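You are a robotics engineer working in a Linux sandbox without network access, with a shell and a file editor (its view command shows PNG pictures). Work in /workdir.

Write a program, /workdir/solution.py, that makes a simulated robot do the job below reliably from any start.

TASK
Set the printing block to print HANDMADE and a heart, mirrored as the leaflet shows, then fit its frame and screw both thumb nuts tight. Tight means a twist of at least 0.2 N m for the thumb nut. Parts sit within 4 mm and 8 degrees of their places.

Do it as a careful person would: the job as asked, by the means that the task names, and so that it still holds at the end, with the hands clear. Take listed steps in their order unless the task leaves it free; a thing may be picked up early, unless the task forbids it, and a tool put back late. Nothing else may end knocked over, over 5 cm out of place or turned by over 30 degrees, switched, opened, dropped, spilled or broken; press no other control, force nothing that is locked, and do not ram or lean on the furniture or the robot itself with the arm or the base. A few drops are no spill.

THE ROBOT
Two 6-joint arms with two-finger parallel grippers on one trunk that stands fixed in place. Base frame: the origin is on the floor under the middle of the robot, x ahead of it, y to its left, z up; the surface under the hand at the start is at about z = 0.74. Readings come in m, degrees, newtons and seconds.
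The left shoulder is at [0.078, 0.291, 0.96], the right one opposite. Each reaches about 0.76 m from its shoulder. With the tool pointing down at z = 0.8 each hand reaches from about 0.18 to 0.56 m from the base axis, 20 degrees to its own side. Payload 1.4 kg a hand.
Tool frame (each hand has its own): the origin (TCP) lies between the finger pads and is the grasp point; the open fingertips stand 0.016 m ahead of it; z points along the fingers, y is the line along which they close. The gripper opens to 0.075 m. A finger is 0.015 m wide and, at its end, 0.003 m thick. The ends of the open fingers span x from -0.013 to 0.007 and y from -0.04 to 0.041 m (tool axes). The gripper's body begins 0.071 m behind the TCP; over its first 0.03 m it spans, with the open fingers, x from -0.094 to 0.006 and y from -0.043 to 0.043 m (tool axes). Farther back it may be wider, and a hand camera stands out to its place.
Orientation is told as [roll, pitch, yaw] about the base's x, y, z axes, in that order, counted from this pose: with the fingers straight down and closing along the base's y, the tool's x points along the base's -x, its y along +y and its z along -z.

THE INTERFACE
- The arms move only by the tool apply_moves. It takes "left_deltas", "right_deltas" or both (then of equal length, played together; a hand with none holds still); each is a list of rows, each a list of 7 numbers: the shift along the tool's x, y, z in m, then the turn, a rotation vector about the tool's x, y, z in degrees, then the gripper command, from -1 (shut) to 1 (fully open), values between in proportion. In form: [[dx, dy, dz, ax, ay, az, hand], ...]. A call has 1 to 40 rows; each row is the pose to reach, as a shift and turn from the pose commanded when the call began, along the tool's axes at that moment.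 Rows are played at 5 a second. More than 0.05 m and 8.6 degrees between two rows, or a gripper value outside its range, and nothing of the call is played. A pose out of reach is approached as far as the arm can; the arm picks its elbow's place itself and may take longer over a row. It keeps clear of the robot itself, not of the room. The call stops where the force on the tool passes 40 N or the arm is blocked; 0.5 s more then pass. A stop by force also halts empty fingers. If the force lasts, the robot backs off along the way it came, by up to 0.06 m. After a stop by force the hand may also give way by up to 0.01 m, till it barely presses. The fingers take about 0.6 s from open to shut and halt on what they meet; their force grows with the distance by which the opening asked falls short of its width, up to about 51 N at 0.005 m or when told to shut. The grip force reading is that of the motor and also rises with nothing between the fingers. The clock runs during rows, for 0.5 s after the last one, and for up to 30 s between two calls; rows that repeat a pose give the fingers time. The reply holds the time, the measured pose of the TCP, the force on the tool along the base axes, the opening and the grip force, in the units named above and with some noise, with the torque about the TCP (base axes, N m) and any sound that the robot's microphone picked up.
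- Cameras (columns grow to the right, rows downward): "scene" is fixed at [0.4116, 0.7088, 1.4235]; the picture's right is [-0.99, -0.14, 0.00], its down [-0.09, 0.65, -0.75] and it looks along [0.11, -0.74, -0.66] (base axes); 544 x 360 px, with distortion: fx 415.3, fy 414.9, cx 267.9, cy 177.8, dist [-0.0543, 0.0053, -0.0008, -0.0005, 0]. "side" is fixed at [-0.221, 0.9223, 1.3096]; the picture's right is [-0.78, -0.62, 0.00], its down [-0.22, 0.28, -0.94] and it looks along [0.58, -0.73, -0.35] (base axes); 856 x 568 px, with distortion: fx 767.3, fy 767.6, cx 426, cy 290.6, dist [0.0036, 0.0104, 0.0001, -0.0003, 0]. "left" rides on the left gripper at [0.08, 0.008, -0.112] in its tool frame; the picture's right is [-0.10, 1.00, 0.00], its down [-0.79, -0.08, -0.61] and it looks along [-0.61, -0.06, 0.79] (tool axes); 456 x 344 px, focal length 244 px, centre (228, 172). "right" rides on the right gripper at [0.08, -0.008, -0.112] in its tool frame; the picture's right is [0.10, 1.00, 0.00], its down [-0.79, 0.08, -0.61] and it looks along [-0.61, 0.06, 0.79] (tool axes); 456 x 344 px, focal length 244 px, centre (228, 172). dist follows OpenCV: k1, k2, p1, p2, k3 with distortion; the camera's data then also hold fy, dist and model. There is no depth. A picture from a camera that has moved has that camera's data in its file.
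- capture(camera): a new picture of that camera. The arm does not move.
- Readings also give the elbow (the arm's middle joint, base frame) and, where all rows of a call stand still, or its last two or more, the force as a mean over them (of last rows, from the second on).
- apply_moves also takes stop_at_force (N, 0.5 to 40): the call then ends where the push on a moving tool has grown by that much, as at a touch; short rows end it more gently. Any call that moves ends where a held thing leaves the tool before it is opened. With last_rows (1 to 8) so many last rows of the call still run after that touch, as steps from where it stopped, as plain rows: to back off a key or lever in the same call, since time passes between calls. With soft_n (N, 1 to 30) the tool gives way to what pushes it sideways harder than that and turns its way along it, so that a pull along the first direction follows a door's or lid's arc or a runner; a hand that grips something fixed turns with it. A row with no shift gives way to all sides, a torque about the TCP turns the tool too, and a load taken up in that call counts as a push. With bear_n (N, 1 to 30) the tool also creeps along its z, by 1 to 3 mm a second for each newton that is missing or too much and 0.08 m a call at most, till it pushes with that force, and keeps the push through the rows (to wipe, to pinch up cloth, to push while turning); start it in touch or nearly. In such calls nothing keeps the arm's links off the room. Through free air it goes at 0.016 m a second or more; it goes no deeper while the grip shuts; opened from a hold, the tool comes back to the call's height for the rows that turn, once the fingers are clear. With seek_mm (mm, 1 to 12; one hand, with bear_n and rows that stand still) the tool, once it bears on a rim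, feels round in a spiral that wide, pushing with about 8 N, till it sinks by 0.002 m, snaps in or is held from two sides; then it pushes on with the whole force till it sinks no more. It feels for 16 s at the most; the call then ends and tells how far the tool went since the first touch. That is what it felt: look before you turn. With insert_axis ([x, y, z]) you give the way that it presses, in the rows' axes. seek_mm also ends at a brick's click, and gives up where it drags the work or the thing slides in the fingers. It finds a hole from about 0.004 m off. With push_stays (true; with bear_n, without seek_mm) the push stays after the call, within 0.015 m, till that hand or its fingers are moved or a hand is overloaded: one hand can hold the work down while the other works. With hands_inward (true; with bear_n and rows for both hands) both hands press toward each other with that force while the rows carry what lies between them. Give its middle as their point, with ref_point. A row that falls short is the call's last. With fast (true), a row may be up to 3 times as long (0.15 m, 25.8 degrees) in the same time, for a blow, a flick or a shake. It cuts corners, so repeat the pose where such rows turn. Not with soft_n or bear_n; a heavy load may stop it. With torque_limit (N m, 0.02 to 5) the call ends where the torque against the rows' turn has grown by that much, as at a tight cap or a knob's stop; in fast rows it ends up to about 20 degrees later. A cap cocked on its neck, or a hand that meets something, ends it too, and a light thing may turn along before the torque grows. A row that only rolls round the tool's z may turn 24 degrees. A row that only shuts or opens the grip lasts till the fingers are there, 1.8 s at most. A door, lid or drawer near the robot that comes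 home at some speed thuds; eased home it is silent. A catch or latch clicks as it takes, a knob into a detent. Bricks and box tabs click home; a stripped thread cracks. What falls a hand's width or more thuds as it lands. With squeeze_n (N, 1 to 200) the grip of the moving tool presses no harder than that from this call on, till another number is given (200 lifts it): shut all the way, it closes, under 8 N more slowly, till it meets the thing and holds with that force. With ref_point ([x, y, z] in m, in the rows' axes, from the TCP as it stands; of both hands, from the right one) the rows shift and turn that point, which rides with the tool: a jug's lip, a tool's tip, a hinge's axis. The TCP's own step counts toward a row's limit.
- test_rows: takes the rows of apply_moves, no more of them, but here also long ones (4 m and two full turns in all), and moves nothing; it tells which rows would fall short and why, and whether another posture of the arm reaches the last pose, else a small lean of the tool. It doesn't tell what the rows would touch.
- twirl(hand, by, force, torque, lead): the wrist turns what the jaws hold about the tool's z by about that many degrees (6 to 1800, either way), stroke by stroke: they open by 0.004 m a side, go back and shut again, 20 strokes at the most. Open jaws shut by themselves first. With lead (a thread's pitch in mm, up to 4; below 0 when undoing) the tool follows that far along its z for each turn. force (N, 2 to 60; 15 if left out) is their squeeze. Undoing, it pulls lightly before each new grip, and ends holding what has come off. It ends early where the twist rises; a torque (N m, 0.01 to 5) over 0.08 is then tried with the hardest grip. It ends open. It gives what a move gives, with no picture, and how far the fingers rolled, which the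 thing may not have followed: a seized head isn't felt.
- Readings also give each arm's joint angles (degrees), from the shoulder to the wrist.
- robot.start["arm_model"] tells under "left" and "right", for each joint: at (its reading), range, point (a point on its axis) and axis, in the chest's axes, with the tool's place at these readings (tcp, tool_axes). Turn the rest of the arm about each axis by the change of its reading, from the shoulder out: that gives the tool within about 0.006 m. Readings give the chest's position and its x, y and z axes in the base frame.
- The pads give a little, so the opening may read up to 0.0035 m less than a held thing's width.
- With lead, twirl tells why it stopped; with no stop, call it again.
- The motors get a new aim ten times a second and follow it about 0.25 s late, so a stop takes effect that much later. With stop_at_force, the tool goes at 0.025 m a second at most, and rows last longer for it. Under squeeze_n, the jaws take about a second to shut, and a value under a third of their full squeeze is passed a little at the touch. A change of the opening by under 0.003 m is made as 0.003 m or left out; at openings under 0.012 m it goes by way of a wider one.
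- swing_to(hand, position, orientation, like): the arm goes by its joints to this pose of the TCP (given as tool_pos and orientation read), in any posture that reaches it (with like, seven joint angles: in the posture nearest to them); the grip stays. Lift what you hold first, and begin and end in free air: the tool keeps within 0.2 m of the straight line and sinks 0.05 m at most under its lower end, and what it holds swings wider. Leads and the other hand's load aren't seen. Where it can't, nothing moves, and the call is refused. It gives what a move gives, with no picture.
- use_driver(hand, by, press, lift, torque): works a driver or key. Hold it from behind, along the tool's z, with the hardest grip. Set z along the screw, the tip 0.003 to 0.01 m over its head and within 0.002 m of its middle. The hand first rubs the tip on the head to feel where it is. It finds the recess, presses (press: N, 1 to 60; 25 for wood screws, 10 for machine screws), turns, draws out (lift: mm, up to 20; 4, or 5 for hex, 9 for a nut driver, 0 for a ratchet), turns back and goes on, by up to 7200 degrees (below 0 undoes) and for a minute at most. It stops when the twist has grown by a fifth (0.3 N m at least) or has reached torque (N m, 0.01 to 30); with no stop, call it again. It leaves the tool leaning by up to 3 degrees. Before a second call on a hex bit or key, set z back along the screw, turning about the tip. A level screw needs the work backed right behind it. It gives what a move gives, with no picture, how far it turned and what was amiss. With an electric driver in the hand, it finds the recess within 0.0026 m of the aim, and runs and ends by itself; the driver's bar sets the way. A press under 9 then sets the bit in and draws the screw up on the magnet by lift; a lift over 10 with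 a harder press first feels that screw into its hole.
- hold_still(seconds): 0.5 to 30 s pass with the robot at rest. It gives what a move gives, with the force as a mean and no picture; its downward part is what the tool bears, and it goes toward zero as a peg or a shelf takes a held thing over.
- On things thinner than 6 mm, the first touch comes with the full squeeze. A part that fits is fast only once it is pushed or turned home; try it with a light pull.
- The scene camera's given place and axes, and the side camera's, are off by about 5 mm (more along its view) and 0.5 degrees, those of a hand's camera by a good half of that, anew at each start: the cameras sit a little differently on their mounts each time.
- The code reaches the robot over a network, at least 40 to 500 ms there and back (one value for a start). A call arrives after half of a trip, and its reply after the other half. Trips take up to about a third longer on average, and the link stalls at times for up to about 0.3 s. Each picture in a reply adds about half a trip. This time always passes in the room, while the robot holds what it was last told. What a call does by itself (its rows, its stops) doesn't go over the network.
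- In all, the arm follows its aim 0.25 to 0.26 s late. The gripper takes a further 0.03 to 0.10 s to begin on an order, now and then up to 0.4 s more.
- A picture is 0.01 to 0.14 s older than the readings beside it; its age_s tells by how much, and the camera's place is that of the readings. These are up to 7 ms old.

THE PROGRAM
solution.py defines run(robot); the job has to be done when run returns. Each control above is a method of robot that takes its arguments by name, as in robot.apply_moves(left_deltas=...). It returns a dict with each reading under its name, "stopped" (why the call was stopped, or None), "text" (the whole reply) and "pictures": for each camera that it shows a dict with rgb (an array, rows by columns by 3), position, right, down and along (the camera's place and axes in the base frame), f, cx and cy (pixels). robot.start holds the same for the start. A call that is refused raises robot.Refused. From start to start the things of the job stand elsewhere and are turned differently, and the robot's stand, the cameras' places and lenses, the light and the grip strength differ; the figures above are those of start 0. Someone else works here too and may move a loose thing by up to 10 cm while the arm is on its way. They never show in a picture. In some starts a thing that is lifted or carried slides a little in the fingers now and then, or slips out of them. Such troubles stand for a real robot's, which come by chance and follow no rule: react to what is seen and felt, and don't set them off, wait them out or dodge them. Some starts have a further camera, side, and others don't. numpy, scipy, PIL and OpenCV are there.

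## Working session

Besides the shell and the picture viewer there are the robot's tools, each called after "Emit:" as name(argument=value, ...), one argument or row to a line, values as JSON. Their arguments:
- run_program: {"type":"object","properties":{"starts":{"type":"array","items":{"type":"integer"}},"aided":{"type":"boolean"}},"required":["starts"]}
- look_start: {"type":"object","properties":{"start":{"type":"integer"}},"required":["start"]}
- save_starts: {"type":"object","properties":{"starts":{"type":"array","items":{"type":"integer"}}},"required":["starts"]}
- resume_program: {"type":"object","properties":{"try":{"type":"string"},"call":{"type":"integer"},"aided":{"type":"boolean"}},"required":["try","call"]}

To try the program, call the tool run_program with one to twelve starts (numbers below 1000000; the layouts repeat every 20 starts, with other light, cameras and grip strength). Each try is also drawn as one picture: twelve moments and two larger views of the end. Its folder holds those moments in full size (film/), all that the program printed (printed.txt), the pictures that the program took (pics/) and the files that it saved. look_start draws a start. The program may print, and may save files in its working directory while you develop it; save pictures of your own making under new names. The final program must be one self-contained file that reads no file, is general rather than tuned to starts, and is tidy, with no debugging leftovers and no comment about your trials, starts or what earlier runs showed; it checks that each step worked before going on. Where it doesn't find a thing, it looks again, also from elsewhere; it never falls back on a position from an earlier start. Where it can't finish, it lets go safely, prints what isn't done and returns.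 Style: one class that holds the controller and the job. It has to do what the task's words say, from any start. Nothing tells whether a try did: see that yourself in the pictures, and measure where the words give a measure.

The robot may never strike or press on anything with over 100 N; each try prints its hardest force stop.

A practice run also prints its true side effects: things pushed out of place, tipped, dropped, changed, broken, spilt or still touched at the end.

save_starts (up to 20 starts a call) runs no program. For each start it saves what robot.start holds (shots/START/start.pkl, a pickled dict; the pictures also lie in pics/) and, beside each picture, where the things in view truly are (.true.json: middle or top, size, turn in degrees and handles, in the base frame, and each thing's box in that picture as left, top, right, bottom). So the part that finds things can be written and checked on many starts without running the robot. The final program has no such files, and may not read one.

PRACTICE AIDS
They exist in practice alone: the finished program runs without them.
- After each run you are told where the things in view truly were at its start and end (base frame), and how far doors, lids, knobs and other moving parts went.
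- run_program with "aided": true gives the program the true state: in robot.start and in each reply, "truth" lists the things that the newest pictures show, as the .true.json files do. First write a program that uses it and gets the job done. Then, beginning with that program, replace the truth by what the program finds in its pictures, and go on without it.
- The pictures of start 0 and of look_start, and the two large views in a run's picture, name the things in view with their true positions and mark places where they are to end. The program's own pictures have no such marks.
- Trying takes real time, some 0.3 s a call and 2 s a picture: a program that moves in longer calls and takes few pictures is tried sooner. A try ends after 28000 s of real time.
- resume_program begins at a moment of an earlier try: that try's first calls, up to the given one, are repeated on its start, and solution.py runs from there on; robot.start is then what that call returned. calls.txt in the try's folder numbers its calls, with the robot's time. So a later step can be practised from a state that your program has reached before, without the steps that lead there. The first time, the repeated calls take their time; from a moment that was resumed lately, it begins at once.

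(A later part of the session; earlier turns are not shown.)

```bash
cd /workdir && sed -n 330,760p solution.py
```

```text
PLACES = [shift(0, (k - 4) * 16 * MM, SLOT_FLOOR) for k in range(len(TYPE))]

class PrintingBlockSetter:
    """Holds the map of the kit, the two arms and the job."""

    def __init__(self, robot):
        self.robot, self.bodies = robot, []
        self.row_checked = self.frame_pressed = self.result_checked = False
        self.twists = {"left": 0.0, "right": 0.0}
        self.arms = [self.make_arm(name) for name in ("left", "right")]

    # ------------------------------------------------------------------ fitting the model to a picture

    @staticmethod
    def make_body(kind, pose, covariance=None, parent=None, shape=None):
        return Record(kind=kind, shape=shape or SHAPES.get(kind), pose=pose, covariance=covariance, parent=parent,
                      letter=None, sureness=0.0, lost=False, agreement=0.0, shown=0, tried=[])

    @staticmethod
    def chain(body):
        """A body and all that it rides on."""
        while body is not None:
            yield body
            body = body.parent

    def place_of(self, body):
        """A body's pose in the world."""
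        pose = np.eye(4)
        for link in self.chain(body):
            pose = link.pose @ pose
        return pose

    def rides_on(self, body, other):
        return other in self.chain(body)

    @staticmethod
    def make_view(picture, carrier, mount):
        """A picture without lens distortion, from a camera that sits on this carrier."""
        rgb, f = np.asarray(picture["rgb"], np.float32), picture["f"]
        middle = np.array([picture["cx"], picture["cy"]]) - 0.5
        if picture.get("dist") is not None:
            lens, plain = (np.array([[f, 0, middle[0]], [0, fy, middle[1]], [0, 0, 1]]) for fy in (picture["fy"], f))
            rgb = cv2.undistort(rgb, lens, np.asarray(picture["dist"], float), None, plain)
        return Record(rgb=rgb, f=f, middle=middle, carrier=carrier, mount=mount, size=np.array(rgb.shape[1::-1]),
                      scores=None, fitted=False)

    @staticmethod
    def features(rgb):
        logs = np.log(np.maximum(rgb, 0) + 8)
        return np.stack([logs.mean(-1), logs[..., 0] - logs[..., 1], logs[..., 1] - logs[..., 2]], -1)

    @staticmethod
    def project(view, local):
        """Pixels of points that are given in the camera's frame."""
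        return view.f * local[..., :2] / np.maximum(local[..., 2:], 1e-4) + view.middle

    @staticmethod
    def rays(view, pixels):
        return np.concatenate([(pixels - view.middle) / view.f, np.ones_like(pixels[..., :1])], -1)

    def in_camera(self, view, body=None):
        return inverse(view.carrier.pose @ view.mount) @ self.place_of(body)

    def cast(self, view, bodies, pixels):
        """What the model shows at these pixels: body index (-1: none), face, material and depth."""
        rays = self.rays(view, pixels.reshape(-1, 2))
        index, face = np.full(len(rays), -1), np.zeros(len(rays), int)
        material, depth = np.full(len(rays), TABLE), np.full(len(rays), np.inf)
        for number, body in enumerate(bodies):
            pose = self.in_camera(view, body)
            origin = inverse(pose)[:3, 3]
            for part in body.shape.parts:
                cone = apply(pose, part.corners)
                near = np.arange(len(rays))
                if cone[:, 2].min() > 0.005:
                    flat = cone[:, :2] / cone[:, 2:]
                    low, high = flat.min(0), flat.max(0)
                    near = np.flatnonzero((rays[:, 0] >= low[0]) & (rays[:, 0] <= high[0])
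                                          & (rays[:, 1] >= low[1]) & (rays[:, 1] <= high[1]))
                if not len(near):
                    continue
                slope = rays[near] @ (pose[:3, :3] @ part.planes[:, :3].T)
                slope[np.abs(slope) < 1e-12] = 1e-12
                reach = -(part.planes[:, :3] @ origin + part.planes[:, 3]) / slope
                entries = np.where(slope < 0, reach, -np.inf)
                entry, which = entries.max(1), entries.argmax(1)
                hit = (entry <= np.where(slope > 0, reach, np.inf).min(1)) & (entry > 0) & (entry < depth[near])
                rows = near[hit]
                index[rows], face[rows] = number, part.faces[which[hit]]
                material[rows], depth[rows] = part.material, entry[hit]
        return [a.reshape(pixels.shape[:-1]) for a in (index, face, material, depth)]

    def visible_edges(self, view, bodies, count=None, clear=2.2):
        """The edge pieces of the first so many bodies that the model shows with plain faces on both sides."""
        owner = np.concatenate([np.full(len(b.shape.pieces), n) for n, b in enumerate(bodies[:count])])
        own = np.concatenate([b.shape.pieces for b in bodies[:count]])
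        local = np.concatenate([apply(self.in_camera(view, b), b.shape.pieces) for b in bodies[:count]])
        ends = self.project(view, local)
        length = np.linalg.norm(ends[:, 1] - ends[:, 0], axis=1)
        keep = (local[..., 2].min(1) > 0.02) & (length > 1.5) & np.all((ends > 4) & (ends < view.size - 5), axis=(1, 2))
        owner, own, local, ends, length = (a[keep] for a in (owner, own, local, ends, length))
        middle, along = self.project(view, local.mean(1)), ends[:, 1] - ends[:, 0]
        normal = np.c_[-along[:, 1], along[:, 0]] / length[:, None]
        probes = (middle[:, None, None] + np.array([-0.3, 0.3])[:, None, None] * along[:, None, None]
                  + np.array([-clear, -0.7, 0.7, clear])[:, None] * normal[:, None, None])
        index, face, material, depth = self.cast(view, bodies, probes)
        name = index * 100 + face
        keep = np.all(name[..., :2] == name[:, :1, :1], axis=(1, 2))
        keep &= np.all(name[..., 2:] == name[:, :1, 2:3], axis=(1, 2))
        keep &= name[:, 0, 1] != name[:, 0, 2]
        gap = depth[:, :, 1:3].mean(1) - local[..., 2].mean(1)[:, None]
        keep &= np.any((index[:, 0, 1:3] == owner[:, None]) & (np.abs(gap) < 0.006), axis=1) & (gap.min(1) > -0.006)
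        wide = middle[:, None] + 4 * np.array([[1, 0], [-1, 0], [0, 1], [0, -1]])
        by_finger = np.any(self.cast(view, [b for b in bodies if b.kind == "hand"], wide)[0] >= 0, axis=1)
        in_hand = np.array([self.rides_on(b, view.carrier) for b in bodies])[owner]
        keep &= ~by_finger | in_hand & np.all(material[:, 0] != FINGER, axis=1)
        return Record(owner=owner[keep], axis=np.abs(own[:, 1] - own[:, 0]).argmax(1)[keep], point=own.mean(1)[keep],
                      middle=middle[keep], along=along[keep], normal=normal[keep], length=length[keep],
                      sides=material[keep, 0, 1:3])

    def find_edges(self, view, edges, radius):
        """Searches across each piece for its step in colour; adds the offset found and its spread."""
        across = np.arange(-radius - 3, radius + 3.01, 0.5)
        spots = (edges.middle[:, None, None] + across[:, None, None] * edges.normal[:, None, None]
                 + np.linspace(-0.4, 0.4, 5)[:, None] * edges.along[:, None, None]).astype(np.float32)
        flat = spots.reshape(len(spots), -1, 2)
        profile = cv2.remap(view.rgb, flat[..., 0], flat[..., 1], cv2.INTER_CUBIC, borderMode=cv2.BORDER_REPLICATE)
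        profile = profile.reshape(*spots.shape[:3], 3).mean(2)
        slope = gaussian_filter1d(self.features(profile), 1.5, axis=1, order=1) * 2
        weights = np.array([0.35, 1.0, 0.8])
        wanted = (LOOKS[edges.sides[:, 1]] - LOOKS[edges.sides[:, 0]]) * weights
        contrast = np.linalg.norm(wanted, axis=1)
        score = np.einsum("nmc,nc->nm", slope * weights, wanted) / np.maximum(contrast, 1e-6)[:, None]
        plain = contrast < 1e-6
        score[plain] = 0.35 * np.abs(slope[plain, :, 0])
        peak = (score >= np.roll(score, 1, 1)) & (score > np.roll(score, -1, 1)) & (np.abs(across) <= radius)
        nearness = np.exp(-0.7 * (across / radius) ** 2)
        best = np.argmax(np.where(peak, score * nearness, -1), axis=1).clip(6, len(across) - 7)
        rows = np.arange(len(best))
        strength = np.where(peak[rows, best], score[rows, best], 0)
        light = np.maximum(profile, 0) ** GAMMA
        step = light[rows, best + 4] - light[rows, best - 4]
        step = step / (np.linalg.norm(step, axis=1, keepdims=True) + 1e-6)
        rise = np.einsum("nmc,nc->nm", gaussian_filter1d(light, 1.2, axis=1, order=1), step)
        near = best[:, None] + np.arange(-3, 4)
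        top = near[rows, np.argmax(rise[rows[:, None], near], axis=1)]
        before, at, after = (rise[rows, top + k] for k in (-1, 0, 1))
        height = np.linalg.norm(profile[rows, best + 4] - profile[rows, best - 4], axis=1) + 1e-6
        curvature = np.minimum(before - 2 * at + after, -1e-6)
        edges.offset = across[top] + 0.25 * np.clip((before - after) / curvature, -1, 1)
        edges.found = (strength > np.where(plain, 0.02, 0.12 * contrast)) & (at >= np.maximum(before, after))
        edges.found &= height > 8
        edges.spread = np.sqrt((0.2 ** 2 + (8 / height) ** 2) * np.maximum(1, 8 / edges.length))

    def edge_slopes(self, view, bodies, edges, free):
        """Where the edges lie in the picture, and how they shift with the six numbers of each free body."""
        slots = {id(body): slice(6 * k, 6 * k + 6) for k, body in enumerate(free)}
        rows, pixels = np.zeros((len(edges.owner), 6 * len(free))), np.zeros((len(edges.owner), 2))
        camera = view.carrier.pose @ view.mount
        for number in np.unique(edges.owner):
            mine, body = edges.owner == number, bodies[number]
            point = apply(self.place_of(body), edges.point[mine])
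            local, way = apply(inverse(camera), point), edges.normal[mine]
            pixels[mine] = self.project(view, local)
            pull = (np.c_[way, -np.sum(way * local[:, :2], 1) / local[:, 2]] * view.f / local[:, 2:]) @ camera[:3, :3].T
            for link, sign in [(link, 1) for link in self.chain(body)] + [(view.carrier, -1)]:
                if id(link) in slots:
                    axes, lever = self.place_of(link.parent)[:3, :3], point - self.place_of(link)[:3, 3]
                    rows[mine, slots[id(link)]] += sign * np.c_[pull @ axes, np.cross(lever, pull) @ axes]
        return pixels, rows

    def fit(self, view, bodies, free, radii, count=None):
        """Fits the free bodies to the picture's edges. Returns the edges and the new covariance of each free body."""
        prior = block_diag(*[np.linalg.inv(body.covariance) for body in free])
        starts, state, normal = [body.pose for body in free], np.zeros(len(prior)), prior
        for radius in radii:
            edges = self.visible_edges(view, bodies, count)
            edges.good = np.zeros(len(edges.owner), bool)
            if not len(edges.owner):
                break
            self.find_edges(view, edges, radius)
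            seen = edges.middle + edges.offset[:, None] * edges.normal
            pixels, rows = self.edge_slopes(view, bodies, edges, free)
            offsets, before = np.sum((seen - pixels) * edges.normal, 1), state
            for tolerance in (radius / 2, radius / 3, radius / 5, radius / 8):
                misfit = offsets - rows @ (state - before)
                scale = np.hypot(tolerance, 1.5 * edges.spread)
                weight = edges.found / (edges.spread ** 2 + (tolerance / 2) ** 2) / (1 + (misfit / scale) ** 2) ** 2 / 3
                normal = rows.T @ (rows * weight[:, None]) + prior
                state = state + np.linalg.solve(normal, rows.T @ (weight * misfit) - prior @ state)
            edges.misfit, edges.weight, edges.rows = offsets - rows @ (state - before), weight, rows
            edges.good = edges.found & (np.abs(edges.misfit) < 0.8)
            for body, start, step in zip(free, starts, state.reshape(-1, 6)):
                body.pose = moved(start, step)
        covariance = np.linalg.inv(normal)
        return edges, [covariance[k:k + 6, k:k + 6] for k in range(0, len(prior), 6)]

    # ------------------------------------------------------------------ finding things by their colours

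    def colour_scores(self, view, bodies):
        """For each pixel and material, how well they agree (-1 to 1); 0 where a hand is in the way."""
        if view.scores is None:
            looks = self.features(cv2.GaussianBlur(view.rgb, (0, 0), 0.7))
            material = self.render(view, [b for b in bodies if b.kind in ("board", "hand")], 4)[2]
            sample = looks[2::4, 2::4][material == BOARD]
            if len(sample) > 200:
                view.carrier.green = np.median(sample[sample[:, 1] <= np.median(sample[:, 1])], axis=0)
            looks -= view.carrier.green
            looks[(view.rgb.max(-1) > 250) & (view.rgb.min(-1) > 215)] = LOOKS[TABLE]
            distance = np.stack([np.square((looks - look) / LOOK_WIDTHS).sum(-1) for look in LOOKS], -1)
            scores = np.exp(-0.25 * (distance - distance.min(-1, keepdims=True)))
            scores = [scores[..., [k] + ALSO_SHOWS.get(k, [])].max(-1) for k in range(len(LOOKS))]
            view.scores, view.free = np.stack(scores, -1) * 2 - 1, self.enlarged(view, material != FINGER)
            if view.carrier is self.scene_camera:
                self.blank_arms(view)
            view.scores *= view.free[..., None]
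        return view.scores

    def blank_arms(self, view):
        """Marks the pixels that the arms' links may cover as not free."""
        for arm in self.arms:
            joints = apply(self.in_camera(view), self.forward(arm, arm.joints)[2])
            for point in np.linspace(joints[:-1], joints[1:], 12).reshape(-1, 3):
                if point[2] > 0.1:
                    pixel, radius = self.project(view, point), view.f * 0.05 / point[2]
                    cv2.circle(view.free, tuple(map(int, pixel)), int(radius), 0, -1)

    @staticmethod
    def enlarged(view, mask):
        return cv2.resize(mask.astype(np.uint8), tuple(view.size), interpolation=cv2.INTER_NEAREST)

    def render(self, view, bodies, step):
        """The model's picture at every so many pixels."""
        columns, rows = (np.arange(step // 2, size, step, dtype=float) for size in view.size)
        return self.cast(view, bodies, grid(columns, rows).reshape(len(rows), len(columns), 2))

    def align_roughly(self, view, bodies, span):
        """Turns the camera by up to this angle so that the model's colours cover the picture's."""
        width, height = view.size
        pixels = grid(np.arange(-40.0, width + 40, 5), np.arange(-40.0, height, 5))
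        around = [body for body in bodies if body.kind != "hand" and not self.rides_on(body, view.carrier)]
        material = self.cast(view, around, pixels)[2]
        scores = self.colour_scores(view, bodies)
        scores = ((scores - scores[view.free > 0].mean(0)) * view.free[..., None]).astype(np.float32)
        rays, best, step = self.rays(view, pixels), np.zeros(3), span / 3
        steps = grid(*[np.arange(-3, 4)] * 3)
        for blur in (4, 2, 1):
            soft = np.pad(cv2.GaussianBlur(scores, (0, 0), blur), ((1, 1), (1, 1), (0, 0)))
            tries = best + steps * step
            spots = self.project(view, rays @ Rotation.from_rotvec(tries).as_matrix()).round().astype(int) + 1
            total = soft[spots[..., 1].clip(0, height + 1), spots[..., 0].clip(0, width + 1), material].sum(1)
            best, step = tries[np.argmax(total)], step / 3
        view.carrier.pose = view.carrier.pose @ view.mount @ turn(*best) @ inverse(view.mount)

    def ground_point(self, view, pixel, height):
        """Where the ray through this pixel meets the level plane at this height."""
        camera = view.carrier.pose @ view.mount
        ray = self.rays(view, np.asarray(pixel, float)) @ camera[:3, :3].T
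        return camera[:3, 3] + ray * ((height - camera[2, 3]) / np.minimum(ray[..., 2:], -1e-3))

    def coverage(self, view, bodies, body):
        """How well the colours agree where the model shows this body (-1 to 1), and what share of it shows."""
        outline = self.project(view, apply(self.in_camera(view, body), body.shape.corners))
        low, high = outline.min(0), outline.max(0)
        pixels = grid(*np.linspace(low, high, 30).T)
        pixels = pixels[self.cast(view, [body], pixels)[0] == 0]
        inside = pixels[np.all((pixels >= 0) & (pixels <= view.size - 1), axis=1)]
        index, _, material, _ = self.cast(view, [body] + [b for b in bodies if b is not body], inside)
        columns, rows = inside[index == 0].round().astype(int).T
        if not len(rows):
            return 0.0, 0.0
        return self.colour_scores(view, bodies)[rows, columns, material[index == 0]].mean(), len(rows) / len(pixels)

    def sought_shape(self, kind):
        """The shape to search for; the holder comes with all that rides on it."""
        riders = [body for body in self.bodies if body.parent and body.parent.kind == kind and not body.lost]
        solids = [(apply(body.pose, part.corners) / MM, part.material) for body in riders for part in body.shape.parts]
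        parts = SHAPES[kind].parts + (make_shape(solids).parts if solids else [])
        return Record(**{**vars(SHAPES[kind]), "parts": parts})

    def stray_blobs(self, view, bodies, kind):
        """Pixel middles of the patches in this kind's colour that no known body accounts for, largest first."""
        material, shape = MAIN_MATERIAL[kind], SHAPES[kind]
        mask = self.colour_scores(view, bodies)[..., material] > 0.8
        shown = self.render(view, bodies, 2)[2]
        grounds = [BOARD, CRADLE] + [TABLE] * (kind != "frame") + [WALNUT, METAL] * bool(self.of_kind(kind, lost=True))
        known = np.isin(shown, grounds, invert=True) | (shown == material)
        mask &= self.enlarged(view, cv2.dilate(known.astype(np.uint8), np.ones((3, 3)))) == 0
        mask = cv2.morphologyEx(mask.astype(np.uint8), cv2.MORPH_CLOSE, np.ones((3, 3)))
        _, _, stats, middles = cv2.connectedComponentsWithStats(mask)
        points = self.ground_point(view, middles, shape.middle[2])
        area = stats[:, 4] * (apply(inverse(view.carrier.pose @ view.mount), points)[:, 2] / view.f / shape.radius) ** 2
        on_board = apply(inverse(self.board.pose), points)
        keep = (np.abs(on_board[:, 1]) < 0.45) & (on_board[:, 0] > -0.28) & (on_board[:, 0] < 0.16)
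        keep &= (area > 0.08) & (stats[:, 4] > 8)
        return [middles[k] for k in np.argsort(-area) if k and keep[k]]

    def match(self, view, bodies, kind, poses, reach):
        """Slides each pose over the picture by up to reach pixels. Returns the best pose and its merit (up to 1)."""
        trial = self.make_body(kind, poses[0], shape=self.sought_shape(kind))
        middle = apply(self.in_camera(view, trial), trial.shape.middle)
        radius = view.f * trial.shape.radius * np.linalg.norm(middle) / middle[2] ** 2
        step = max(1.0, radius / 40)
        half, slide = int(radius / step) + 4, int(np.ceil(reach / step))
        centre, line = self.project(view, middle), np.arange(-half - slide, half + slide + 1) * step
        window = (centre + grid(line, line).reshape(len(line), len(line), 2)).astype(np.float32)
        scores = self.colour_scores(view, bodies)
        materials = {part.material for part in trial.shape.parts}
        patches = np.array([cv2.remap(np.ascontiguousarray(plane, np.float32), window, None, cv2.INTER_LINEAR)
                            for plane in scores.transpose(2, 0, 1)])
        index, _, material, depth = self.cast(view, [b for b in bodies if b.kind not in ("board", "cradle")], window)
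        known, camera = index >= 0, view.carrier.pose @ view.mount
        heights = apply(camera, self.rays(view, window) * np.minimum(depth, 9)[..., None])[..., 2]
        hidden = known & (depth < middle[2]) & (heights > apply(trial.pose, trial.shape.corners)[:, 2].min() + 3 * MM)
        unexplained = np.maximum(-np.take_along_axis(patches, material[None], 0)[0], -0.3)
        patches[:, known] = np.minimum(patches, unexplained)[:, known]
        patches[:, hidden] = 0
        rim = -np.maximum(patches[MAIN_MATERIAL[kind]], 0)
        best = (-np.inf, poses[0], None, 1)
        for trial.pose in poses:
            index, _, material, _ = self.cast(view, [trial], window[slide:-slide, slide:-slide])
            inside = (index == 0).astype(np.float32)
            total = cv2.matchTemplate(rim, cv2.dilate(inside, np.ones((7, 7))) - inside, cv2.TM_CCORR)
            for k in materials:
                total += cv2.matchTemplate(patches[k], (material == k).astype(np.float32), cv2.TM_CCORR)
            _, peak, _, spot = cv2.minMaxLoc(total)
            if peak > best[0]:
                best = (peak, trial.pose, (np.array(spot) - slide) * step, inside.sum())
        peak, pose, slid, area = best
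        height = apply(pose, trial.shape.middle)[2]
        offset = self.ground_point(view, centre + slid, height) - self.ground_point(view, centre, height)
        return shift(*offset) @ pose, peak / max(area, 1)

    @staticmethod
    def resting_pose(kind, rest, yaw, point, height):
        """The pose of a thing that lies that way up, with its middle over this point."""
        shape, pose = SHAPES[kind], turn(0, 0, yaw) @ rest
        pose[:2, 3] = point[:2] - apply(pose, shape.middle)[:2]
        pose[2, 3] = height - apply(pose, shape.corners)[:, 2].min()
        return pose

    def locate(self, view, bodies, kind, pixel, rests, heights):
        """The pose in which a thing of this kind best explains the patch at this pixel, and its merit."""
        shape, found = SHAPES[kind], []
        for rest, height in product(rests, heights):
            lift = apply(self.resting_pose(kind, rest, 0, np.zeros(2), height), shape.middle)[2]
            point = self.ground_point(view, pixel, lift)
            reach = 0.6 * shape.radius * view.f / np.linalg.norm(point - (view.carrier.pose @ view.mount)[:3, 3])
            step = 20 * DEG if shape.radius < 0.05 else 6 * DEG
            circle_of_turns = np.pi if abs(rest[2, 2]) > 0.9 else 2 * np.pi
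            yaws = np.arange(0, circle_of_turns, step) - np.pi / 2 if kind != "nut" or abs(rest[2, 2]) < 0.9 else [0.0]
            for _ in range(2):
                poses = [self.resting_pose(kind, rest, yaw, point, height) for yaw in yaws]
                pose, merit = self.match(view, bodies, kind, poses, reach)
                point, reach, step = apply(pose, shape.middle), reach / 3, step / 4
                yaws = yaw_of(pose @ inverse(rest)) + step * np.arange(-2, 3)
            found.append((merit - 0.1 * (rest[2, 2] < 0.9), pose))
        merit, pose = max(found, key=lambda pair: pair[0])
        return pose, merit

    def match_letters(self, view, block, letters, reach):
        """How well each letter matches a block's top within reach mm, best first:
        the merit, the letter, whether it is upside down, and its offset in the block's x and y."""
        pose = self.in_camera(view, block)
        eye = inverse(pose)[:3, 3] - [0, 0, 35 * MM]
        margin = round(2 * reach)
        right, up = grid((np.arange(-margin, 28 + margin) - 13.5) / 2, (15.5 - np.arange(-margin, 32 + margin)) / 2).T
        points = apply(pose, np.c_[up, -right, np.full(len(up), 35.0)] * MM).reshape(32 + 2 * margin, -1, 3)
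        pixels, probes = self.project(view, points), points[margin + 1:-margin:7, margin + 1:-margin:6]
        if (eye[2] < 0.45 * np.linalg.norm(eye) or view.f * eye[2] / (eye @ eye) < 0.55 / MM
                or pixels.min() < 0 or np.any(pixels > view.size - 1)
                or np.any(self.cast(view, self.scene(), self.project(view, probes))[3] < probes[..., 2] - 4 * MM)):
            return []
        ink, merits = -cv2.remap(view.rgb[..., 1].copy(), pixels.astype(np.float32), None, cv2.INTER_CUBIC), []
        for letter in letters:
            for way in (1,) if letter in SAME_UPSIDE_DOWN else (1, -1):
                glyph = glyph_image(letter)[::way, ::way].copy()
                _, merit, _, spot = cv2.minMaxLoc(cv2.matchTemplate(ink, glyph, cv2.TM_CCOEFF_NORMED))
                merits.append((merit, letter, way < 0, (margin - np.array(spot[::-1])) / 2 * MM))
        return sorted(merits, key=lambda entry: -entry[0])

    # ------------------------------------------------------------------ the arms and their errors

    @staticmethod
    def world_pose(axes, position):
        pose = shift(*(np.asarray(position) - [0, 0, BOARD_HEIGHT]))
        pose[:3, :3] = Rotation.from_matrix(axes).as_matrix()
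        return pose

    def camera_pose(self, picture):
        return self.world_pose(np.c_[picture["right"], picture["down"], picture["along"]], picture["position"])

    def tool_pose(self, reply, name):
        axes = Rotation.from_euler("xyz", reply[name + "_orientation"], degrees=True).as_matrix()
        return self.world_pose(axes @ DOWN[:3, :3], reply[name + "_tool_pos"])

    def make_arm(self, name):
        """The arm as a chain of six joints, whose angles are counted from the stretched, upright pose."""
        start = self.robot.start
        model = start["arm_model"][name]
        used = np.any(model["axis"], axis=1)
        chest = np.asarray(start["chest position"])
        points, axes = np.array(model["point"])[used] + chest - [0, 0, BOARD_HEIGHT], np.array(model["axis"])[used]
        tool = self.world_pose(np.array(model["tool_axes"]).T, np.array(model["tcp"]) + chest)
        wrist = points[5] + axes[5] * ((points[4] - points[5]) @ axes[5])
        radial = np.cross(axes[1], [0, 0, 1])
        radial *= np.sign(radial @ (wrist - points[0]))
        across = np.cross([0, 0, 1], radial)
        signs = np.sign(np.sum(axes * [[0, 0, 1], across, across, across, radial, -tool[:3, 2]], axis=1))
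        axes = axes * signs[:, None]
        flat = (points - points[0]) @ (1j * radial + [0, 0, 1])
        pitch = np.arctan2(-axes[4, 2], axes[4] @ radial)
        drop = ((wrist - points[0]) @ (1j * radial + [0, 0, 1]) - flat[3]) / np.exp(1j * pitch)
        arm = Record(name=name, side=1 if name == "left" else -1, held=None, calibration=0.4, parked=False)
        arm.links = np.array([points[0], [flat[1].imag, 0, flat[1].real], [0, 0, abs(flat[2] - flat[1])],
                              [0, 0, abs(flat[3] - flat[2])], [drop.imag, 0, drop.real], [0, 0, 0]])
        arm.flange = DOWN @ shift(*-apply(inverse(tool), wrist))
        ranges = (np.array(model["range"])[used] - np.array(model["at"])[used, None]) * DEG * signs[:, None]
        arm.limits = np.sort(ranges, axis=1) + self.solve(arm, tool)[:, None]
        arm.limits[2, 0] = max(arm.limits[2, 0], LEAST_BEND)
        read = self.tool_pose(start, name)
        arm.mount = inverse(read) @ self.camera_pose(start["pictures"][name])
        arm.errors, arm.error_covariance = np.zeros(len(ERROR_SPREADS)), np.diag(ERROR_SPREADS ** 2)
        arm.joints = arm.aim = arm.command = arm.seen_at = self.solve(arm, read)
        arm.drag, arm.opening, arm.grip = np.zeros(6), start[name + "_opening"], FULL_OPENING
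        arm.park = hand_pose((280, 400 * arm.side, 160), 0, 0)
        arm.hand = self.make_body("hand", read, shape=hand_shape(round(arm.opening / MM)))
        return arm

    @staticmethod
    def forward(arm, joints):
```

```bash
cd /workdir && sed -n 760,1180p solution.py
```

```text
    def forward(arm, joints):
        """The tool's pose for these joint angles, and each joint's axis and place."""
        pose, axes, points = np.broadcast_to(np.eye(4), joints.shape[:-1] + (4, 4)), [], []
        for link, axis, angle in zip(arm.links, (2, 1, 1, 1, 0, 2), np.moveaxis(joints, -1, 0)):
            step, a, b = np.array(np.broadcast_to(shift(*link), pose.shape)), (axis + 1) % 3, (axis + 2) % 3
            step[..., a, a] = step[..., b, b] = np.cos(angle)
            step[..., a, b], step[..., b, a] = -np.sin(angle), np.sin(angle)
            pose = pose @ step
            axes.append(pose[..., :3, axis])
            points.append(pose[..., :3, 3])
        return pose @ arm.flange, np.stack(axes, -2), np.stack(points, -2)

    @staticmethod
    def solve(arm, poses):
        """The joint angles for these tool poses; the elbow's bend comes out negative beyond the arm's reach."""
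        poses = poses @ inverse(arm.flange)
        wrist, up, ahead = poses[..., :3, 3] - arm.links[0], poses[..., :3, 2], poses[..., :3, 0]
        azimuth = np.arctan2(wrist[..., 1], wrist[..., 0])
        cos, sin = np.cos(azimuth), np.sin(azimuth)
        pitch = np.arctan2(up[..., 0] * cos + up[..., 1] * sin, up[..., 2])
        tilt = np.arcsin(np.clip(up[..., 0] * sin - up[..., 1] * cos, -1, 1))
        hinge = np.stack([cos * np.cos(pitch), sin * np.cos(pitch), -np.sin(pitch)], -1)
        roll = np.arctan2(np.sum(np.cross(hinge, ahead) * up, -1), np.sum(hinge * ahead, -1))
        flat = arm.links @ [1j, 0, 1]
        span = wrist[..., 2] + 1j * np.hypot(wrist[..., 0], wrist[..., 1]) - flat[1] - flat[4] * np.exp(1j * pitch)
        upper, fore = flat[2].real, flat[3].real
        cosine = (np.abs(span) ** 2 - upper ** 2 - fore ** 2) / (2 * upper * fore)
        bend = np.arccos(np.clip(cosine, -1, 1)) - np.maximum(cosine - 1, 0)
        shoulder = np.angle(span / (upper + fore * np.exp(1j * bend)))
        return np.stack([azimuth, shoulder, bend, pitch - shoulder - bend, tilt, roll], -1)

    @staticmethod
    def room(arm, joints):
        """How far these joint angles stay from the nearest limit."""
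        return np.minimum(joints - arm.limits[:, 0], arm.limits[:, 1] - joints).min(-1)

    def joint_errors(self, arm, joints):
        """By how much the joints truly differ from their readings, and the weight's torque that bends them."""
        pose, axes, points = self.forward(arm, joints)
        levers = (pose @ HAND_WEIGHT_AT)[..., None, :3] - points
        torques = np.sum(axes * np.cross(levers, [0, 0, -10.0]), -1)
        return arm.errors[OFFSETS] + arm.errors[FLEX] * torques, torques

    def end_errors(self, arm, joints):
        """The error at the arm's base, and at its tool; what was last seen of the latter fades with the distance."""
        nearness = np.exp(-np.linalg.norm((joints - arm.seen_at) / FADING, axis=-1).min())
        at_tool = arm.errors[MOUNT] + nearness * arm.errors[PLAY]
        return moved(np.eye(4), arm.errors[BASE]), moved(np.eye(4), at_tool), nearness

    def true_pose(self, arm, joints):
        base, tool, _ = self.end_errors(arm, joints)
        return base @ self.forward(arm, joints + self.joint_errors(arm, joints)[0])[0] @ tool

    def joints_for(self, arm, poses):
        """The joint readings at which the tool truly has these poses."""
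        joints = arm.aim
        for _ in range(2):
            base, tool, _ = self.end_errors(arm, joints)
            joints = self.solve(arm, inverse(base) @ poses @ inverse(tool))
            joints = joints - self.joint_errors(arm, joints)[0]
        return joints

    def predict_hand(self, arm):
        """Sets the hand's pose and covariance from the readings. Returns how the pose shifts with the errors."""
        keep = np.ones(len(arm.errors))
        keep[PLAY] = self.end_errors(arm, arm.joints)[2]
        arm.errors, arm.seen_at = arm.errors * keep, arm.joints
        keep[PLAY] *= 0.8
        growth = np.diag((1 - keep ** 2 + 1e-4) * ERROR_SPREADS ** 2)
        arm.error_covariance = arm.error_covariance * np.outer(keep, keep) + growth
        pose = arm.hand.pose = self.true_pose(arm, arm.joints)
        offsets, torques = self.joint_errors(arm, arm.joints)
        _, axes, points = self.forward(arm, arm.joints + offsets)
        by_joint = np.c_[np.cross(axes, pose[:3, 3] - points), axes].T
        by_base, by_tool = np.eye(6), block_diag(pose[:3, :3], pose[:3, :3])
        by_base[:3, 3:] = np.cross(np.eye(3), pose[:3, 3]).T
        slopes = np.c_[by_joint, by_joint * torques, by_base, by_tool, by_tool]
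        arm.hand.covariance = slopes @ arm.error_covariance @ slopes.T
        return slopes

    @staticmethod
    def learn_errors(arm, slopes, step, before, after):
        """Updates the arm's errors from the step by which a picture moved the hand's pose."""
        gain = arm.error_covariance @ slopes.T @ np.linalg.inv(before)
        arm.errors = arm.errors + gain @ step
        arm.error_covariance = arm.error_covariance - gain @ (before - after) @ gain.T

    # ------------------------------------------------------------------ moving

    def take_readings(self, reply):
        self.reply = reply
        for arm in self.arms:
            arm.joints = self.solve(arm, self.tool_pose(reply, arm.name)) - BACKLASH * arm.drag
            arm.opening = reply[arm.name + "_opening"]
            arm.hand.pose, arm.hand.shape = self.true_pose(arm, arm.joints), hand_shape(max(0, round(arm.opening / MM)))

    def send(self, arm, steps, **options):
        """One call of rows. Raises Trouble if it is cut short or the held part is gone."""
        grip = float(2 * arm.grip / FULL_OPENING - 1)
        rows = [[*map(float, step[:3]), *map(float, step[3:] / DEG), grip] for step in steps]
        self.take_readings(self.robot.apply_moves(**{arm.name + "_deltas": rows}, **options))
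        fell_short = "out of reach" in self.reply["text"]
        if self.reply["stopped"] or fell_short:
            arm.command = arm.aim = arm.joints
        if arm.held and arm.opening < arm.held.width - 5 * MM:
            self.lose(self.detach(arm))
            raise Trouble(f"the {arm.name} hand lost its part")
        if self.reply["stopped"] and not {"torque_limit", "stop_at_force"} & set(options):
            raise Trouble(f"the {arm.name} arm stopped: {self.reply['stopped']}")
        if fell_short:
            raise Trouble(f"the {arm.name} arm fell short of a pose")

    def play(self, arm, path, free=True, **options):
        """Plays a list of joint angles, leading each joint by its friction and backlash.
        In free air, the miss at the end corrects later moves."""
        path = list(path) + [path[-1]]
        for first in range(0, len(path), 40):
            origin, commands = self.forward(arm, arm.command)[0], []
            for joints in path[first:first + 40]:
                arm.drag = np.clip(arm.drag + (joints - arm.aim) / (0.05 * DEG), -1, 1)
                arm.aim, arm.command = joints, joints + (FRICTION + BACKLASH) * arm.drag
                commands.append(arm.command)
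            poses = inverse(origin) @ self.forward(arm, np.array(commands))[0]
            self.send(arm, [step_to(np.eye(4), pose) for pose in poses], **options)
            if self.reply["stopped"]:
                break
        if free:
            arm.command = arm.command + 0.5 * np.clip(arm.joints - arm.aim, -DEG, DEG)

    def glide(self, arm, *goals, pace=20 * MM, free=True, **options):
        """Moves straight through these true poses."""
        path, start = [], self.true_pose(arm, arm.aim)
        for goal in goals:
            step = step_to(start, goal)
            count = int(1.5 * max(np.linalg.norm(step[:3]) / pace, np.linalg.norm(step[3:]) / (250 * DEG * pace))) + 1
            path += [self.joints_for(arm, moved(start, share * step)) for share in eased(count)]
            start = goal
        if self.room(arm, np.array(path)).min() < min(DEG, self.room(arm, arm.aim) - 0.5 * DEG):
            raise Trouble("a pose is out of reach")
        self.play(arm, path, free, **options)

    def settle(self, arm, goal, tolerance=1.3 * MM):
        """Comes down to a pose in free air, and again while the readings say that it was missed."""
        for _ in range(3):
            above = [raised(goal, 4 * MM)] if self.true_pose(arm, arm.aim)[2, 3] < goal[2, 3] + 4 * MM else []
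            self.glide(arm, *above, goal, pace=12 * MM)
            if np.linalg.norm(step_to(arm.hand.pose, goal)[:3]) < tolerance:
                return

    def rise(self, arm, height):
        """Lifts the hand straight up, or by the shoulder where that is out of reach."""
        goal = raised(self.true_pose(arm, arm.aim), height)
        if self.room(arm, self.joints_for(arm, goal)) > 2 * DEG:
            return self.glide(arm, goal, pace=12 * MM)
        shares = eased(int(height / (8 * MM)) + 2)
        return self.play(arm, [arm.aim - [0, share * height / 0.5, 0, 0, 0, 0] for share in shares])

    def set_opening(self, arm, opening, squeeze=200):
        arm.grip = min(opening, FULL_OPENING)
        self.send(arm, np.zeros((2, 6)), squeeze_n=squeeze)

    # ------------------------------------------------------------------ looking

    def scene(self):
        known = [body for body in self.bodies if not any(link.lost for link in self.chain(body))]
        return known + [arm.hand for arm in self.arms]

    def of_kind(self, kind, lost=False):
        return [body for body in self.bodies if body.kind == kind and body.lost == lost]

    def in_view(self, view, body):
        local = apply(self.in_camera(view, body), body.shape.corners)
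        pixels = self.project(view, local[local[:, 2] > 0.02])
        return len(pixels) > 0 and np.all(pixels.max(0) > 0) and np.all(pixels.min(0) < view.size)

    def capture(self, name):
        return self.robot.capture(camera=name)["pictures"][name]

    def look(self, arm, search=False):
        """Takes a picture with this hand's camera and brings the hand, its errors and all things in view up to date."""
        picture = self.capture(arm.name)
        slopes = self.predict_hand(arm)
        view = self.make_view(picture, arm.hand, arm.mount)
        if arm.calibration < 0.7 and arm.opening > FULL_OPENING - MM:
            self.calibrate_mount(arm, view)
        predicted, before = arm.hand.pose, arm.hand.covariance
        if self.register(view, 0.6) or self.register_anew(view):
            self.learn_errors(arm, slopes, step_to(predicted, arm.hand.pose), before, arm.hand.covariance)
            self.check_bodies(view)
            for kind in RESTS:
                for body in self.of_kind(kind, lost=True):
                    self.revive(view, body)
                wanted = self.of_kind(kind, lost=True) or search and kind in ("block", "nut")
                if wanted and (kind == "holder" or not self.holder.lost):
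                    self.add_strays(view, kind)
            self.read_letters(view)
        return view

    def calibrate_mount(self, arm, view):
        """Finds where the camera truly sits, from the outline of the open fingers."""
        shape, fits = hand_shape(round(FULL_OPENING / MM), True), []
        for start in grid(*[[0, -5 * MM, 5 * MM]] * 3):
            fingers = self.make_body("fingers", shift(*start), spread(6, 6, 6, 0, 0, 0), arm.hand, shape)
            edges, _ = self.fit(view, [fingers], [fingers], (10, 6, 4, 3, 2))
            fits.append((edges.good.sum() / len(shape.pieces), fingers.pose[:3, 3]))
        share = max(share for share, _ in fits)
        if share > arm.calibration:
            offset = np.median([offset for other, offset in fits if other > 0.9 * share], axis=0)
            arm.calibration, arm.mount = share, shift(*-offset) @ arm.mount
            view.mount = arm.mount

    def in_doubt(self, view):
        """Whether the camera's pose is too unsure for a narrow search."""
        sway = np.sqrt(np.diag(view.carrier.covariance))
        return view.f * (sway[3:].max() + sway[:3].max() / np.linalg.norm(self.in_camera(view, self.board)[:3, 3])) > 5

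    def register(self, view, share):
        """Fits the camera and the things in view, with a wide search if the narrow one fails.
        Returns whether this share of the edges agrees, from about where the camera should be."""
        bodies = [body for body in self.scene() if body.kind == "hand" or self.in_view(view, body)]
        free = [view.carrier] + [body for body in bodies if body.kind != "hand" and body.covariance is not None]
        saved, in_doubt = [(body.pose, body.covariance) for body in free], self.in_doubt(view)
        for wide in (True,) if in_doubt else (False, True):
            for body, (pose, covariance) in zip(free, saved):
                body.pose, body.covariance = pose, covariance + self.unrest(body) * (25 if wide else 1)
            if wide and view.carrier.kind == "hand":
                self.align_roughly(view, bodies, 8 * DEG if in_doubt else 3 * DEG)
            view.edges, covariances = self.fit(view, bodies, free, (12, 8, 5, 3, 2) if wide else (5, 3, 2))
            around = np.array([not self.rides_on(body, view.carrier) for body in bodies])[view.edges.owner]
            step = step_to(saved[0][0], view.carrier.pose)
            view.fitted = (view.edges.good[around].sum() >= max(15, share * around.sum())
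                           and step @ np.linalg.solve(view.carrier.covariance, step) < 60)
            if view.fitted:
                break
        for body, (pose, covariance), new in zip(free, saved, covariances):
            body.pose, body.covariance = (body.pose, new) if view.fitted else (pose, covariance)
        for body in self.bodies:
            self.grade(body, view.edges, np.array([other is body for other in bodies])[view.edges.owner])
        return view.fitted

    @staticmethod
    def grade(body, edges, mine):
        """Notes how many edge pieces of a body show and what share agrees; no one direction outweighs the others."""
        counts = np.bincount(edges.axis[mine], minlength=3)
        weights = (np.minimum(counts, 6) / np.maximum(counts, 1))[edges.axis[mine]]
        body.shown, body.agreement = len(weights), weights @ edges.good[mine] / max(1, weights.sum())

    def register_anew(self, view):
        """Registers a picture in which the holder or the frame may lie elsewhere than the map has it."""
        saved = {body: dict(vars(body)) for body in (self.holder, self.frame)}
        for body in saved:
            if body.parent is None and not body.lost and self.in_view(view, body) and not self.in_doubt(view):
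                body.shown, body.agreement = 0, 0.0
                self.follow(view, body)
        if not self.register(view, 0.4):
            for body, values in saved.items():
                vars(body).update(values)
        return view.fitted

    @staticmethod
    def unrest(body):
        """How much a thing may shift unnoticed between two pictures."""
        if body.kind in ("hand", "camera"):
            return spread(0.2, 0.2, 0.2, 0.05, 0.05, 0.05)
        if body.parent is not None and body.parent.kind == "hand":
            return spread(0.15, 0.05, 0.15, 0.2, 0.4, 0.1)
        if body.parent is not None and body.kind == "nut":
            return spread(0, 0, 0.6, 0, 0, 0)
        return spread(0.2, 0.2, 0, 0, 0, 0.1 if body.shape.radius > 0.05 else 0.5 * (body.kind == "block"))

    def fit_alone(self, view, body, covariance, radii, others):
        """Fits one body while the camera and the others stay."""
        body.covariance = covariance
        edges, (body.covariance,) = self.fit(view, [body] + others, [body], radii, 1)
        self.grade(body, edges, edges.owner == 0)

    def refit(self, view, body, covariance):
        """Searches within this covariance for the pose in which a body's colours explain the picture best,
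        and fits its edges from there."""
        riders = [other for other in self.scene() if other is not body and self.rides_on(other, body)]
        others = [other for other in self.scene()
                  if not self.rides_on(other, body) and (other.kind == "hand" or self.in_view(view, other))]
        outline = self.project(view, apply(self.in_camera(view, body), body.shape.corners))
        low, high = np.clip([outline.min(0) - 20, outline.max(0) + 20], 0, view.size - 1)
        stride = max(1, int(np.sqrt(np.prod(high - low)) / 70))
        pixels = grid(*[np.arange(int(a), int(b) + 1, stride) for a, b in zip(low, high)])
        scores = self.colour_scores(view, self.scene())[pixels[:, 1], pixels[:, 0]]
        _, _, behind, distance = self.cast(view, others, pixels.astype(float))
        scores = scores - scores[np.arange(len(pixels)), behind, None]
        start, centre = body.pose, shift(*body.shape.middle)
        axes = np.linalg.cholesky(covariance).T

        def merit(state):
            body.pose = moved(start @ centre, state @ axes) @ inverse(centre)
            _, _, material, depth = self.cast(view, [body] + riders, pixels.astype(float))
            return scores[depth < distance, material[depth < distance]].sum()

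        state = np.zeros(6)
        first = best = merit(state)
        scale = 0.015 * max(first, 0.3 * np.count_nonzero(self.cast(view, [body], pixels.astype(float))[0] == 0))
        levers = np.repeat([1, body.shape.radius], 3)
        ways = [way for way in np.eye(6) if np.linalg.norm(way @ axes * levers) > 1.5 * MM]
        ways += [(a + sign * b) * 0.7 for a, b in combinations(ways, 2) for sign in (1, -1)]
        for sizes in (-2, -1, 1, 2), (-1, -0.5, 0.5, 1), (-0.5, -0.25, 0.25, 0.5), (-0.2, 0.2):
            for way in ways:
                for trial in [state + size * way for size in sizes]:
                    if (value := merit(trial) - scale * trial @ trial) > best:
                        best, state = value, trial
        merit(state * (best > first + 2 * scale))
        self.fit_alone(view, body, covariance, (3, 2, 2), riders + others)

    def check_bodies(self, view):
        """Follows the parts that have slid in the fingers and the things that have shifted on the board."""
        for body in self.scene():
            if any(arm.held is body for arm in self.arms):
                before = dict(vars(body))
                if body.shown and (body.kind == "nut" or body.agreement < 0.7 or body.parent is not view.carrier):
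                    self.refit(view, body, SLIDES[body.kind])
                slid = np.abs(apply(body.pose, STUDS) - apply(before["pose"], STUDS)).max()
                if (body.kind == "block" and body.agreement < before["agreement"] + 0.2
                        or body.kind == "frame" and slid < 2 * MM):
                    vars(body).update(before)
            elif body.kind in RESTS and body.shown >= 4 and body.agreement < 0.6:
                close = np.linalg.norm(self.in_camera(view, body)[:3, 3]) < 0.19
                if body.parent is None or body.kind == "nut" and close:
                    self.follow(view, body)

    def follow(self, view, body):
        """Searches for a thing near its place in the map. A loose one that should show but doesn't counts as lost."""
        before = dict(vars(body))
        self.refit(view, body, self.unrest(body) * (25 if body.parent else 900 if body.shape.radius > 0.05 else 400))
        if body.agreement < max(0.55, before["agreement"] + 0.15) or body.shown < max(4, 0.6 * before["shown"]):
            vars(body).update(before)
        if body.parent is None and body.agreement < (0.3 if body is self.holder else 0.5):
            merit, share = self.coverage(view, self.scene(), body)
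            if merit < 0 and share > (0.1 if body.shape.radius > 0.05 else 0.3):
                self.lose(body)

    def lose(self, body):
        """Keeps a thing in the map only as a hint of where to search."""
        body.lost = True

    def revive(self, view, body):
        """Takes a lost thing back if the picture shows it in its seat, or the holder near its last place."""
        places = {"holder": [body.pose], "frame": [shift(0, 0, HOLDER_TOP)], "block": [],
                  "nut": [shift(0, arm.side * STUDS[0, 1], 33 * MM) for arm in self.arms if not self.nut_on(arm)]}
        before = dict(vars(body))
        for place in places[body.kind]:
            vars(body).update(pose=place, parent=None if body is self.holder else self.holder,
                              lost=False, shown=0, agreement=0.0)
            if body in self.scene() and self.in_view(view, body):
                self.follow(view, body)
                if body.shown >= 8 and body.agreement > 0.55 and self.coverage(view, self.scene(), body)[0] > 0.3:
                    return
        vars(body).update(before)

    def find_kit(self):
        """Starts the map with the board, the holder and the frame as the fixed camera shows them."""
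        for retries in 2, 1, 0:
            picture = self.robot.start["pictures"]["scene"] if retries == 2 else self.capture("scene")
            self.scene_camera = self.make_body("camera", self.camera_pose(picture), spread(2, 2, 2, 0.2, 0.2, 0.2))
            view = self.make_view(picture, self.scene_camera, np.eye(4))
            self.board, self.bodies = self.make_body("board", shift(0.5, 0, 0)), []
            self.colour_scores(view, [self.board] + self.scene())
            if all(self.add_large_body(view, kind) for kind in ("board", "holder", "frame")):
                _, self.holder, self.frame = self.bodies
                self.register(view, 0.4)
                self.bodies.append(self.make_body("cradle", shift(0, 0, -CRADLE_TOP) @ self.frame.pose))
                return
            for arm in self.arms:
                self.park(arm)
        raise Trouble("the board, the holder or the frame is not in sight")

    def add_large_body(self, view, kind):
        """Enters the best match for the one thing of this kind. Returns whether there is one."""
        found = [self.locate(view, self.scene(), kind, pixel, UPRIGHT, [CRADLE_TOP if kind == "frame" else 0.0])
                 for pixel in self.stray_blobs(view, self.scene(), kind)[:3]]
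        pose, merit = max(found, key=lambda pair: pair[1], default=(None, 0.0))
        if merit > 0.3:
            body = self.make_body(kind, pose @ turn(0, 0, np.pi * (pose[0, 0] < 0)))
            body.covariance = spread(5, 5, 0, 0, 0, 2)
            if kind == "board":
                for _ in range(2):
                    self.refit(view, body, spread(20, 60, 0, 0, 0, 3))
                self.board, body.covariance = body, spread(10, 10, 0, 0, 0, 2)
            self.bodies.append(body)
        return merit > 0.3

    def floor_at(self, points):
        """The height of the board, or beside it of the table, under these points."""
        limits = self.board.shape.corners.max(0)[:2] + 3 * MM
        beside = np.any(np.abs(apply(inverse(self.board.pose), points)[..., :2]) > limits, axis=-1)
        return -BOARD_THICKNESS * beside

    def likely_heights(self, view, kind, pixel):
        """The heights on which a thing of this kind may lie that shows at this pixel."""
        heights = [self.floor_at(self.ground_point(view, pixel, SHAPES[kind].middle[2]))]
        x, y, _ = np.abs(apply(inverse(self.holder.pose), self.ground_point(view, pixel, 35 * MM)))
        if kind != "holder" and x < 45 * MM and y < 140 * MM:
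            heights += {"block": [SLOT_FLOOR, HOLDER_TOP], "frame": [HOLDER_TOP, STUD_TOP, PAD_TOP],
                        "nut": [FRAME_TOP, THREAD_TOP]}[kind]
        return heights + [CRADLE_TOP] * (kind == "frame")

    def add_strays(self, view, kind):
        """Enters the things of this kind that the picture shows and the map lacks."""
        large = kind in ("holder", "frame")
        for pixel in self.stray_blobs(view, self.scene(), kind)[:12]:
            lost = self.of_kind(kind, lost=True)
            known = [body for body in self.scene() if body.kind == kind]
            if self.cast(view, known, pixel[None])[0][0] >= 0 or large and not lost:
                continue
            heights = self.likely_heights(view, kind, pixel)
            pose, merit = self.locate(view, self.scene(), kind, pixel, RESTS[kind] if lost else UPRIGHT, heights)
            if merit < 0.25 or not large and np.linalg.norm((pose - view.carrier.pose @ view.mount)[:3, 3]) > 0.35:
                continue
            pose = pose @ turn(0, 0, np.pi * (large and pose[0, 0] < 0))
            body = self.make_body(kind, pose, shape=self.sought_shape(kind))
            self.fit_alone(view, body, spread(3, 3, 0, 0, 0, 10 * (kind != "nut")), (4, 3, 2), self.scene())
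            if lost and body.agreement < 0.5 and kind != "holder":
                self.refit(view, body, spread(4, 4, 8, 3, 8, 3) if large else spread(4, 4, 4, 15, 15, 10))
            merit, share = self.coverage(view, self.scene(), body)
```

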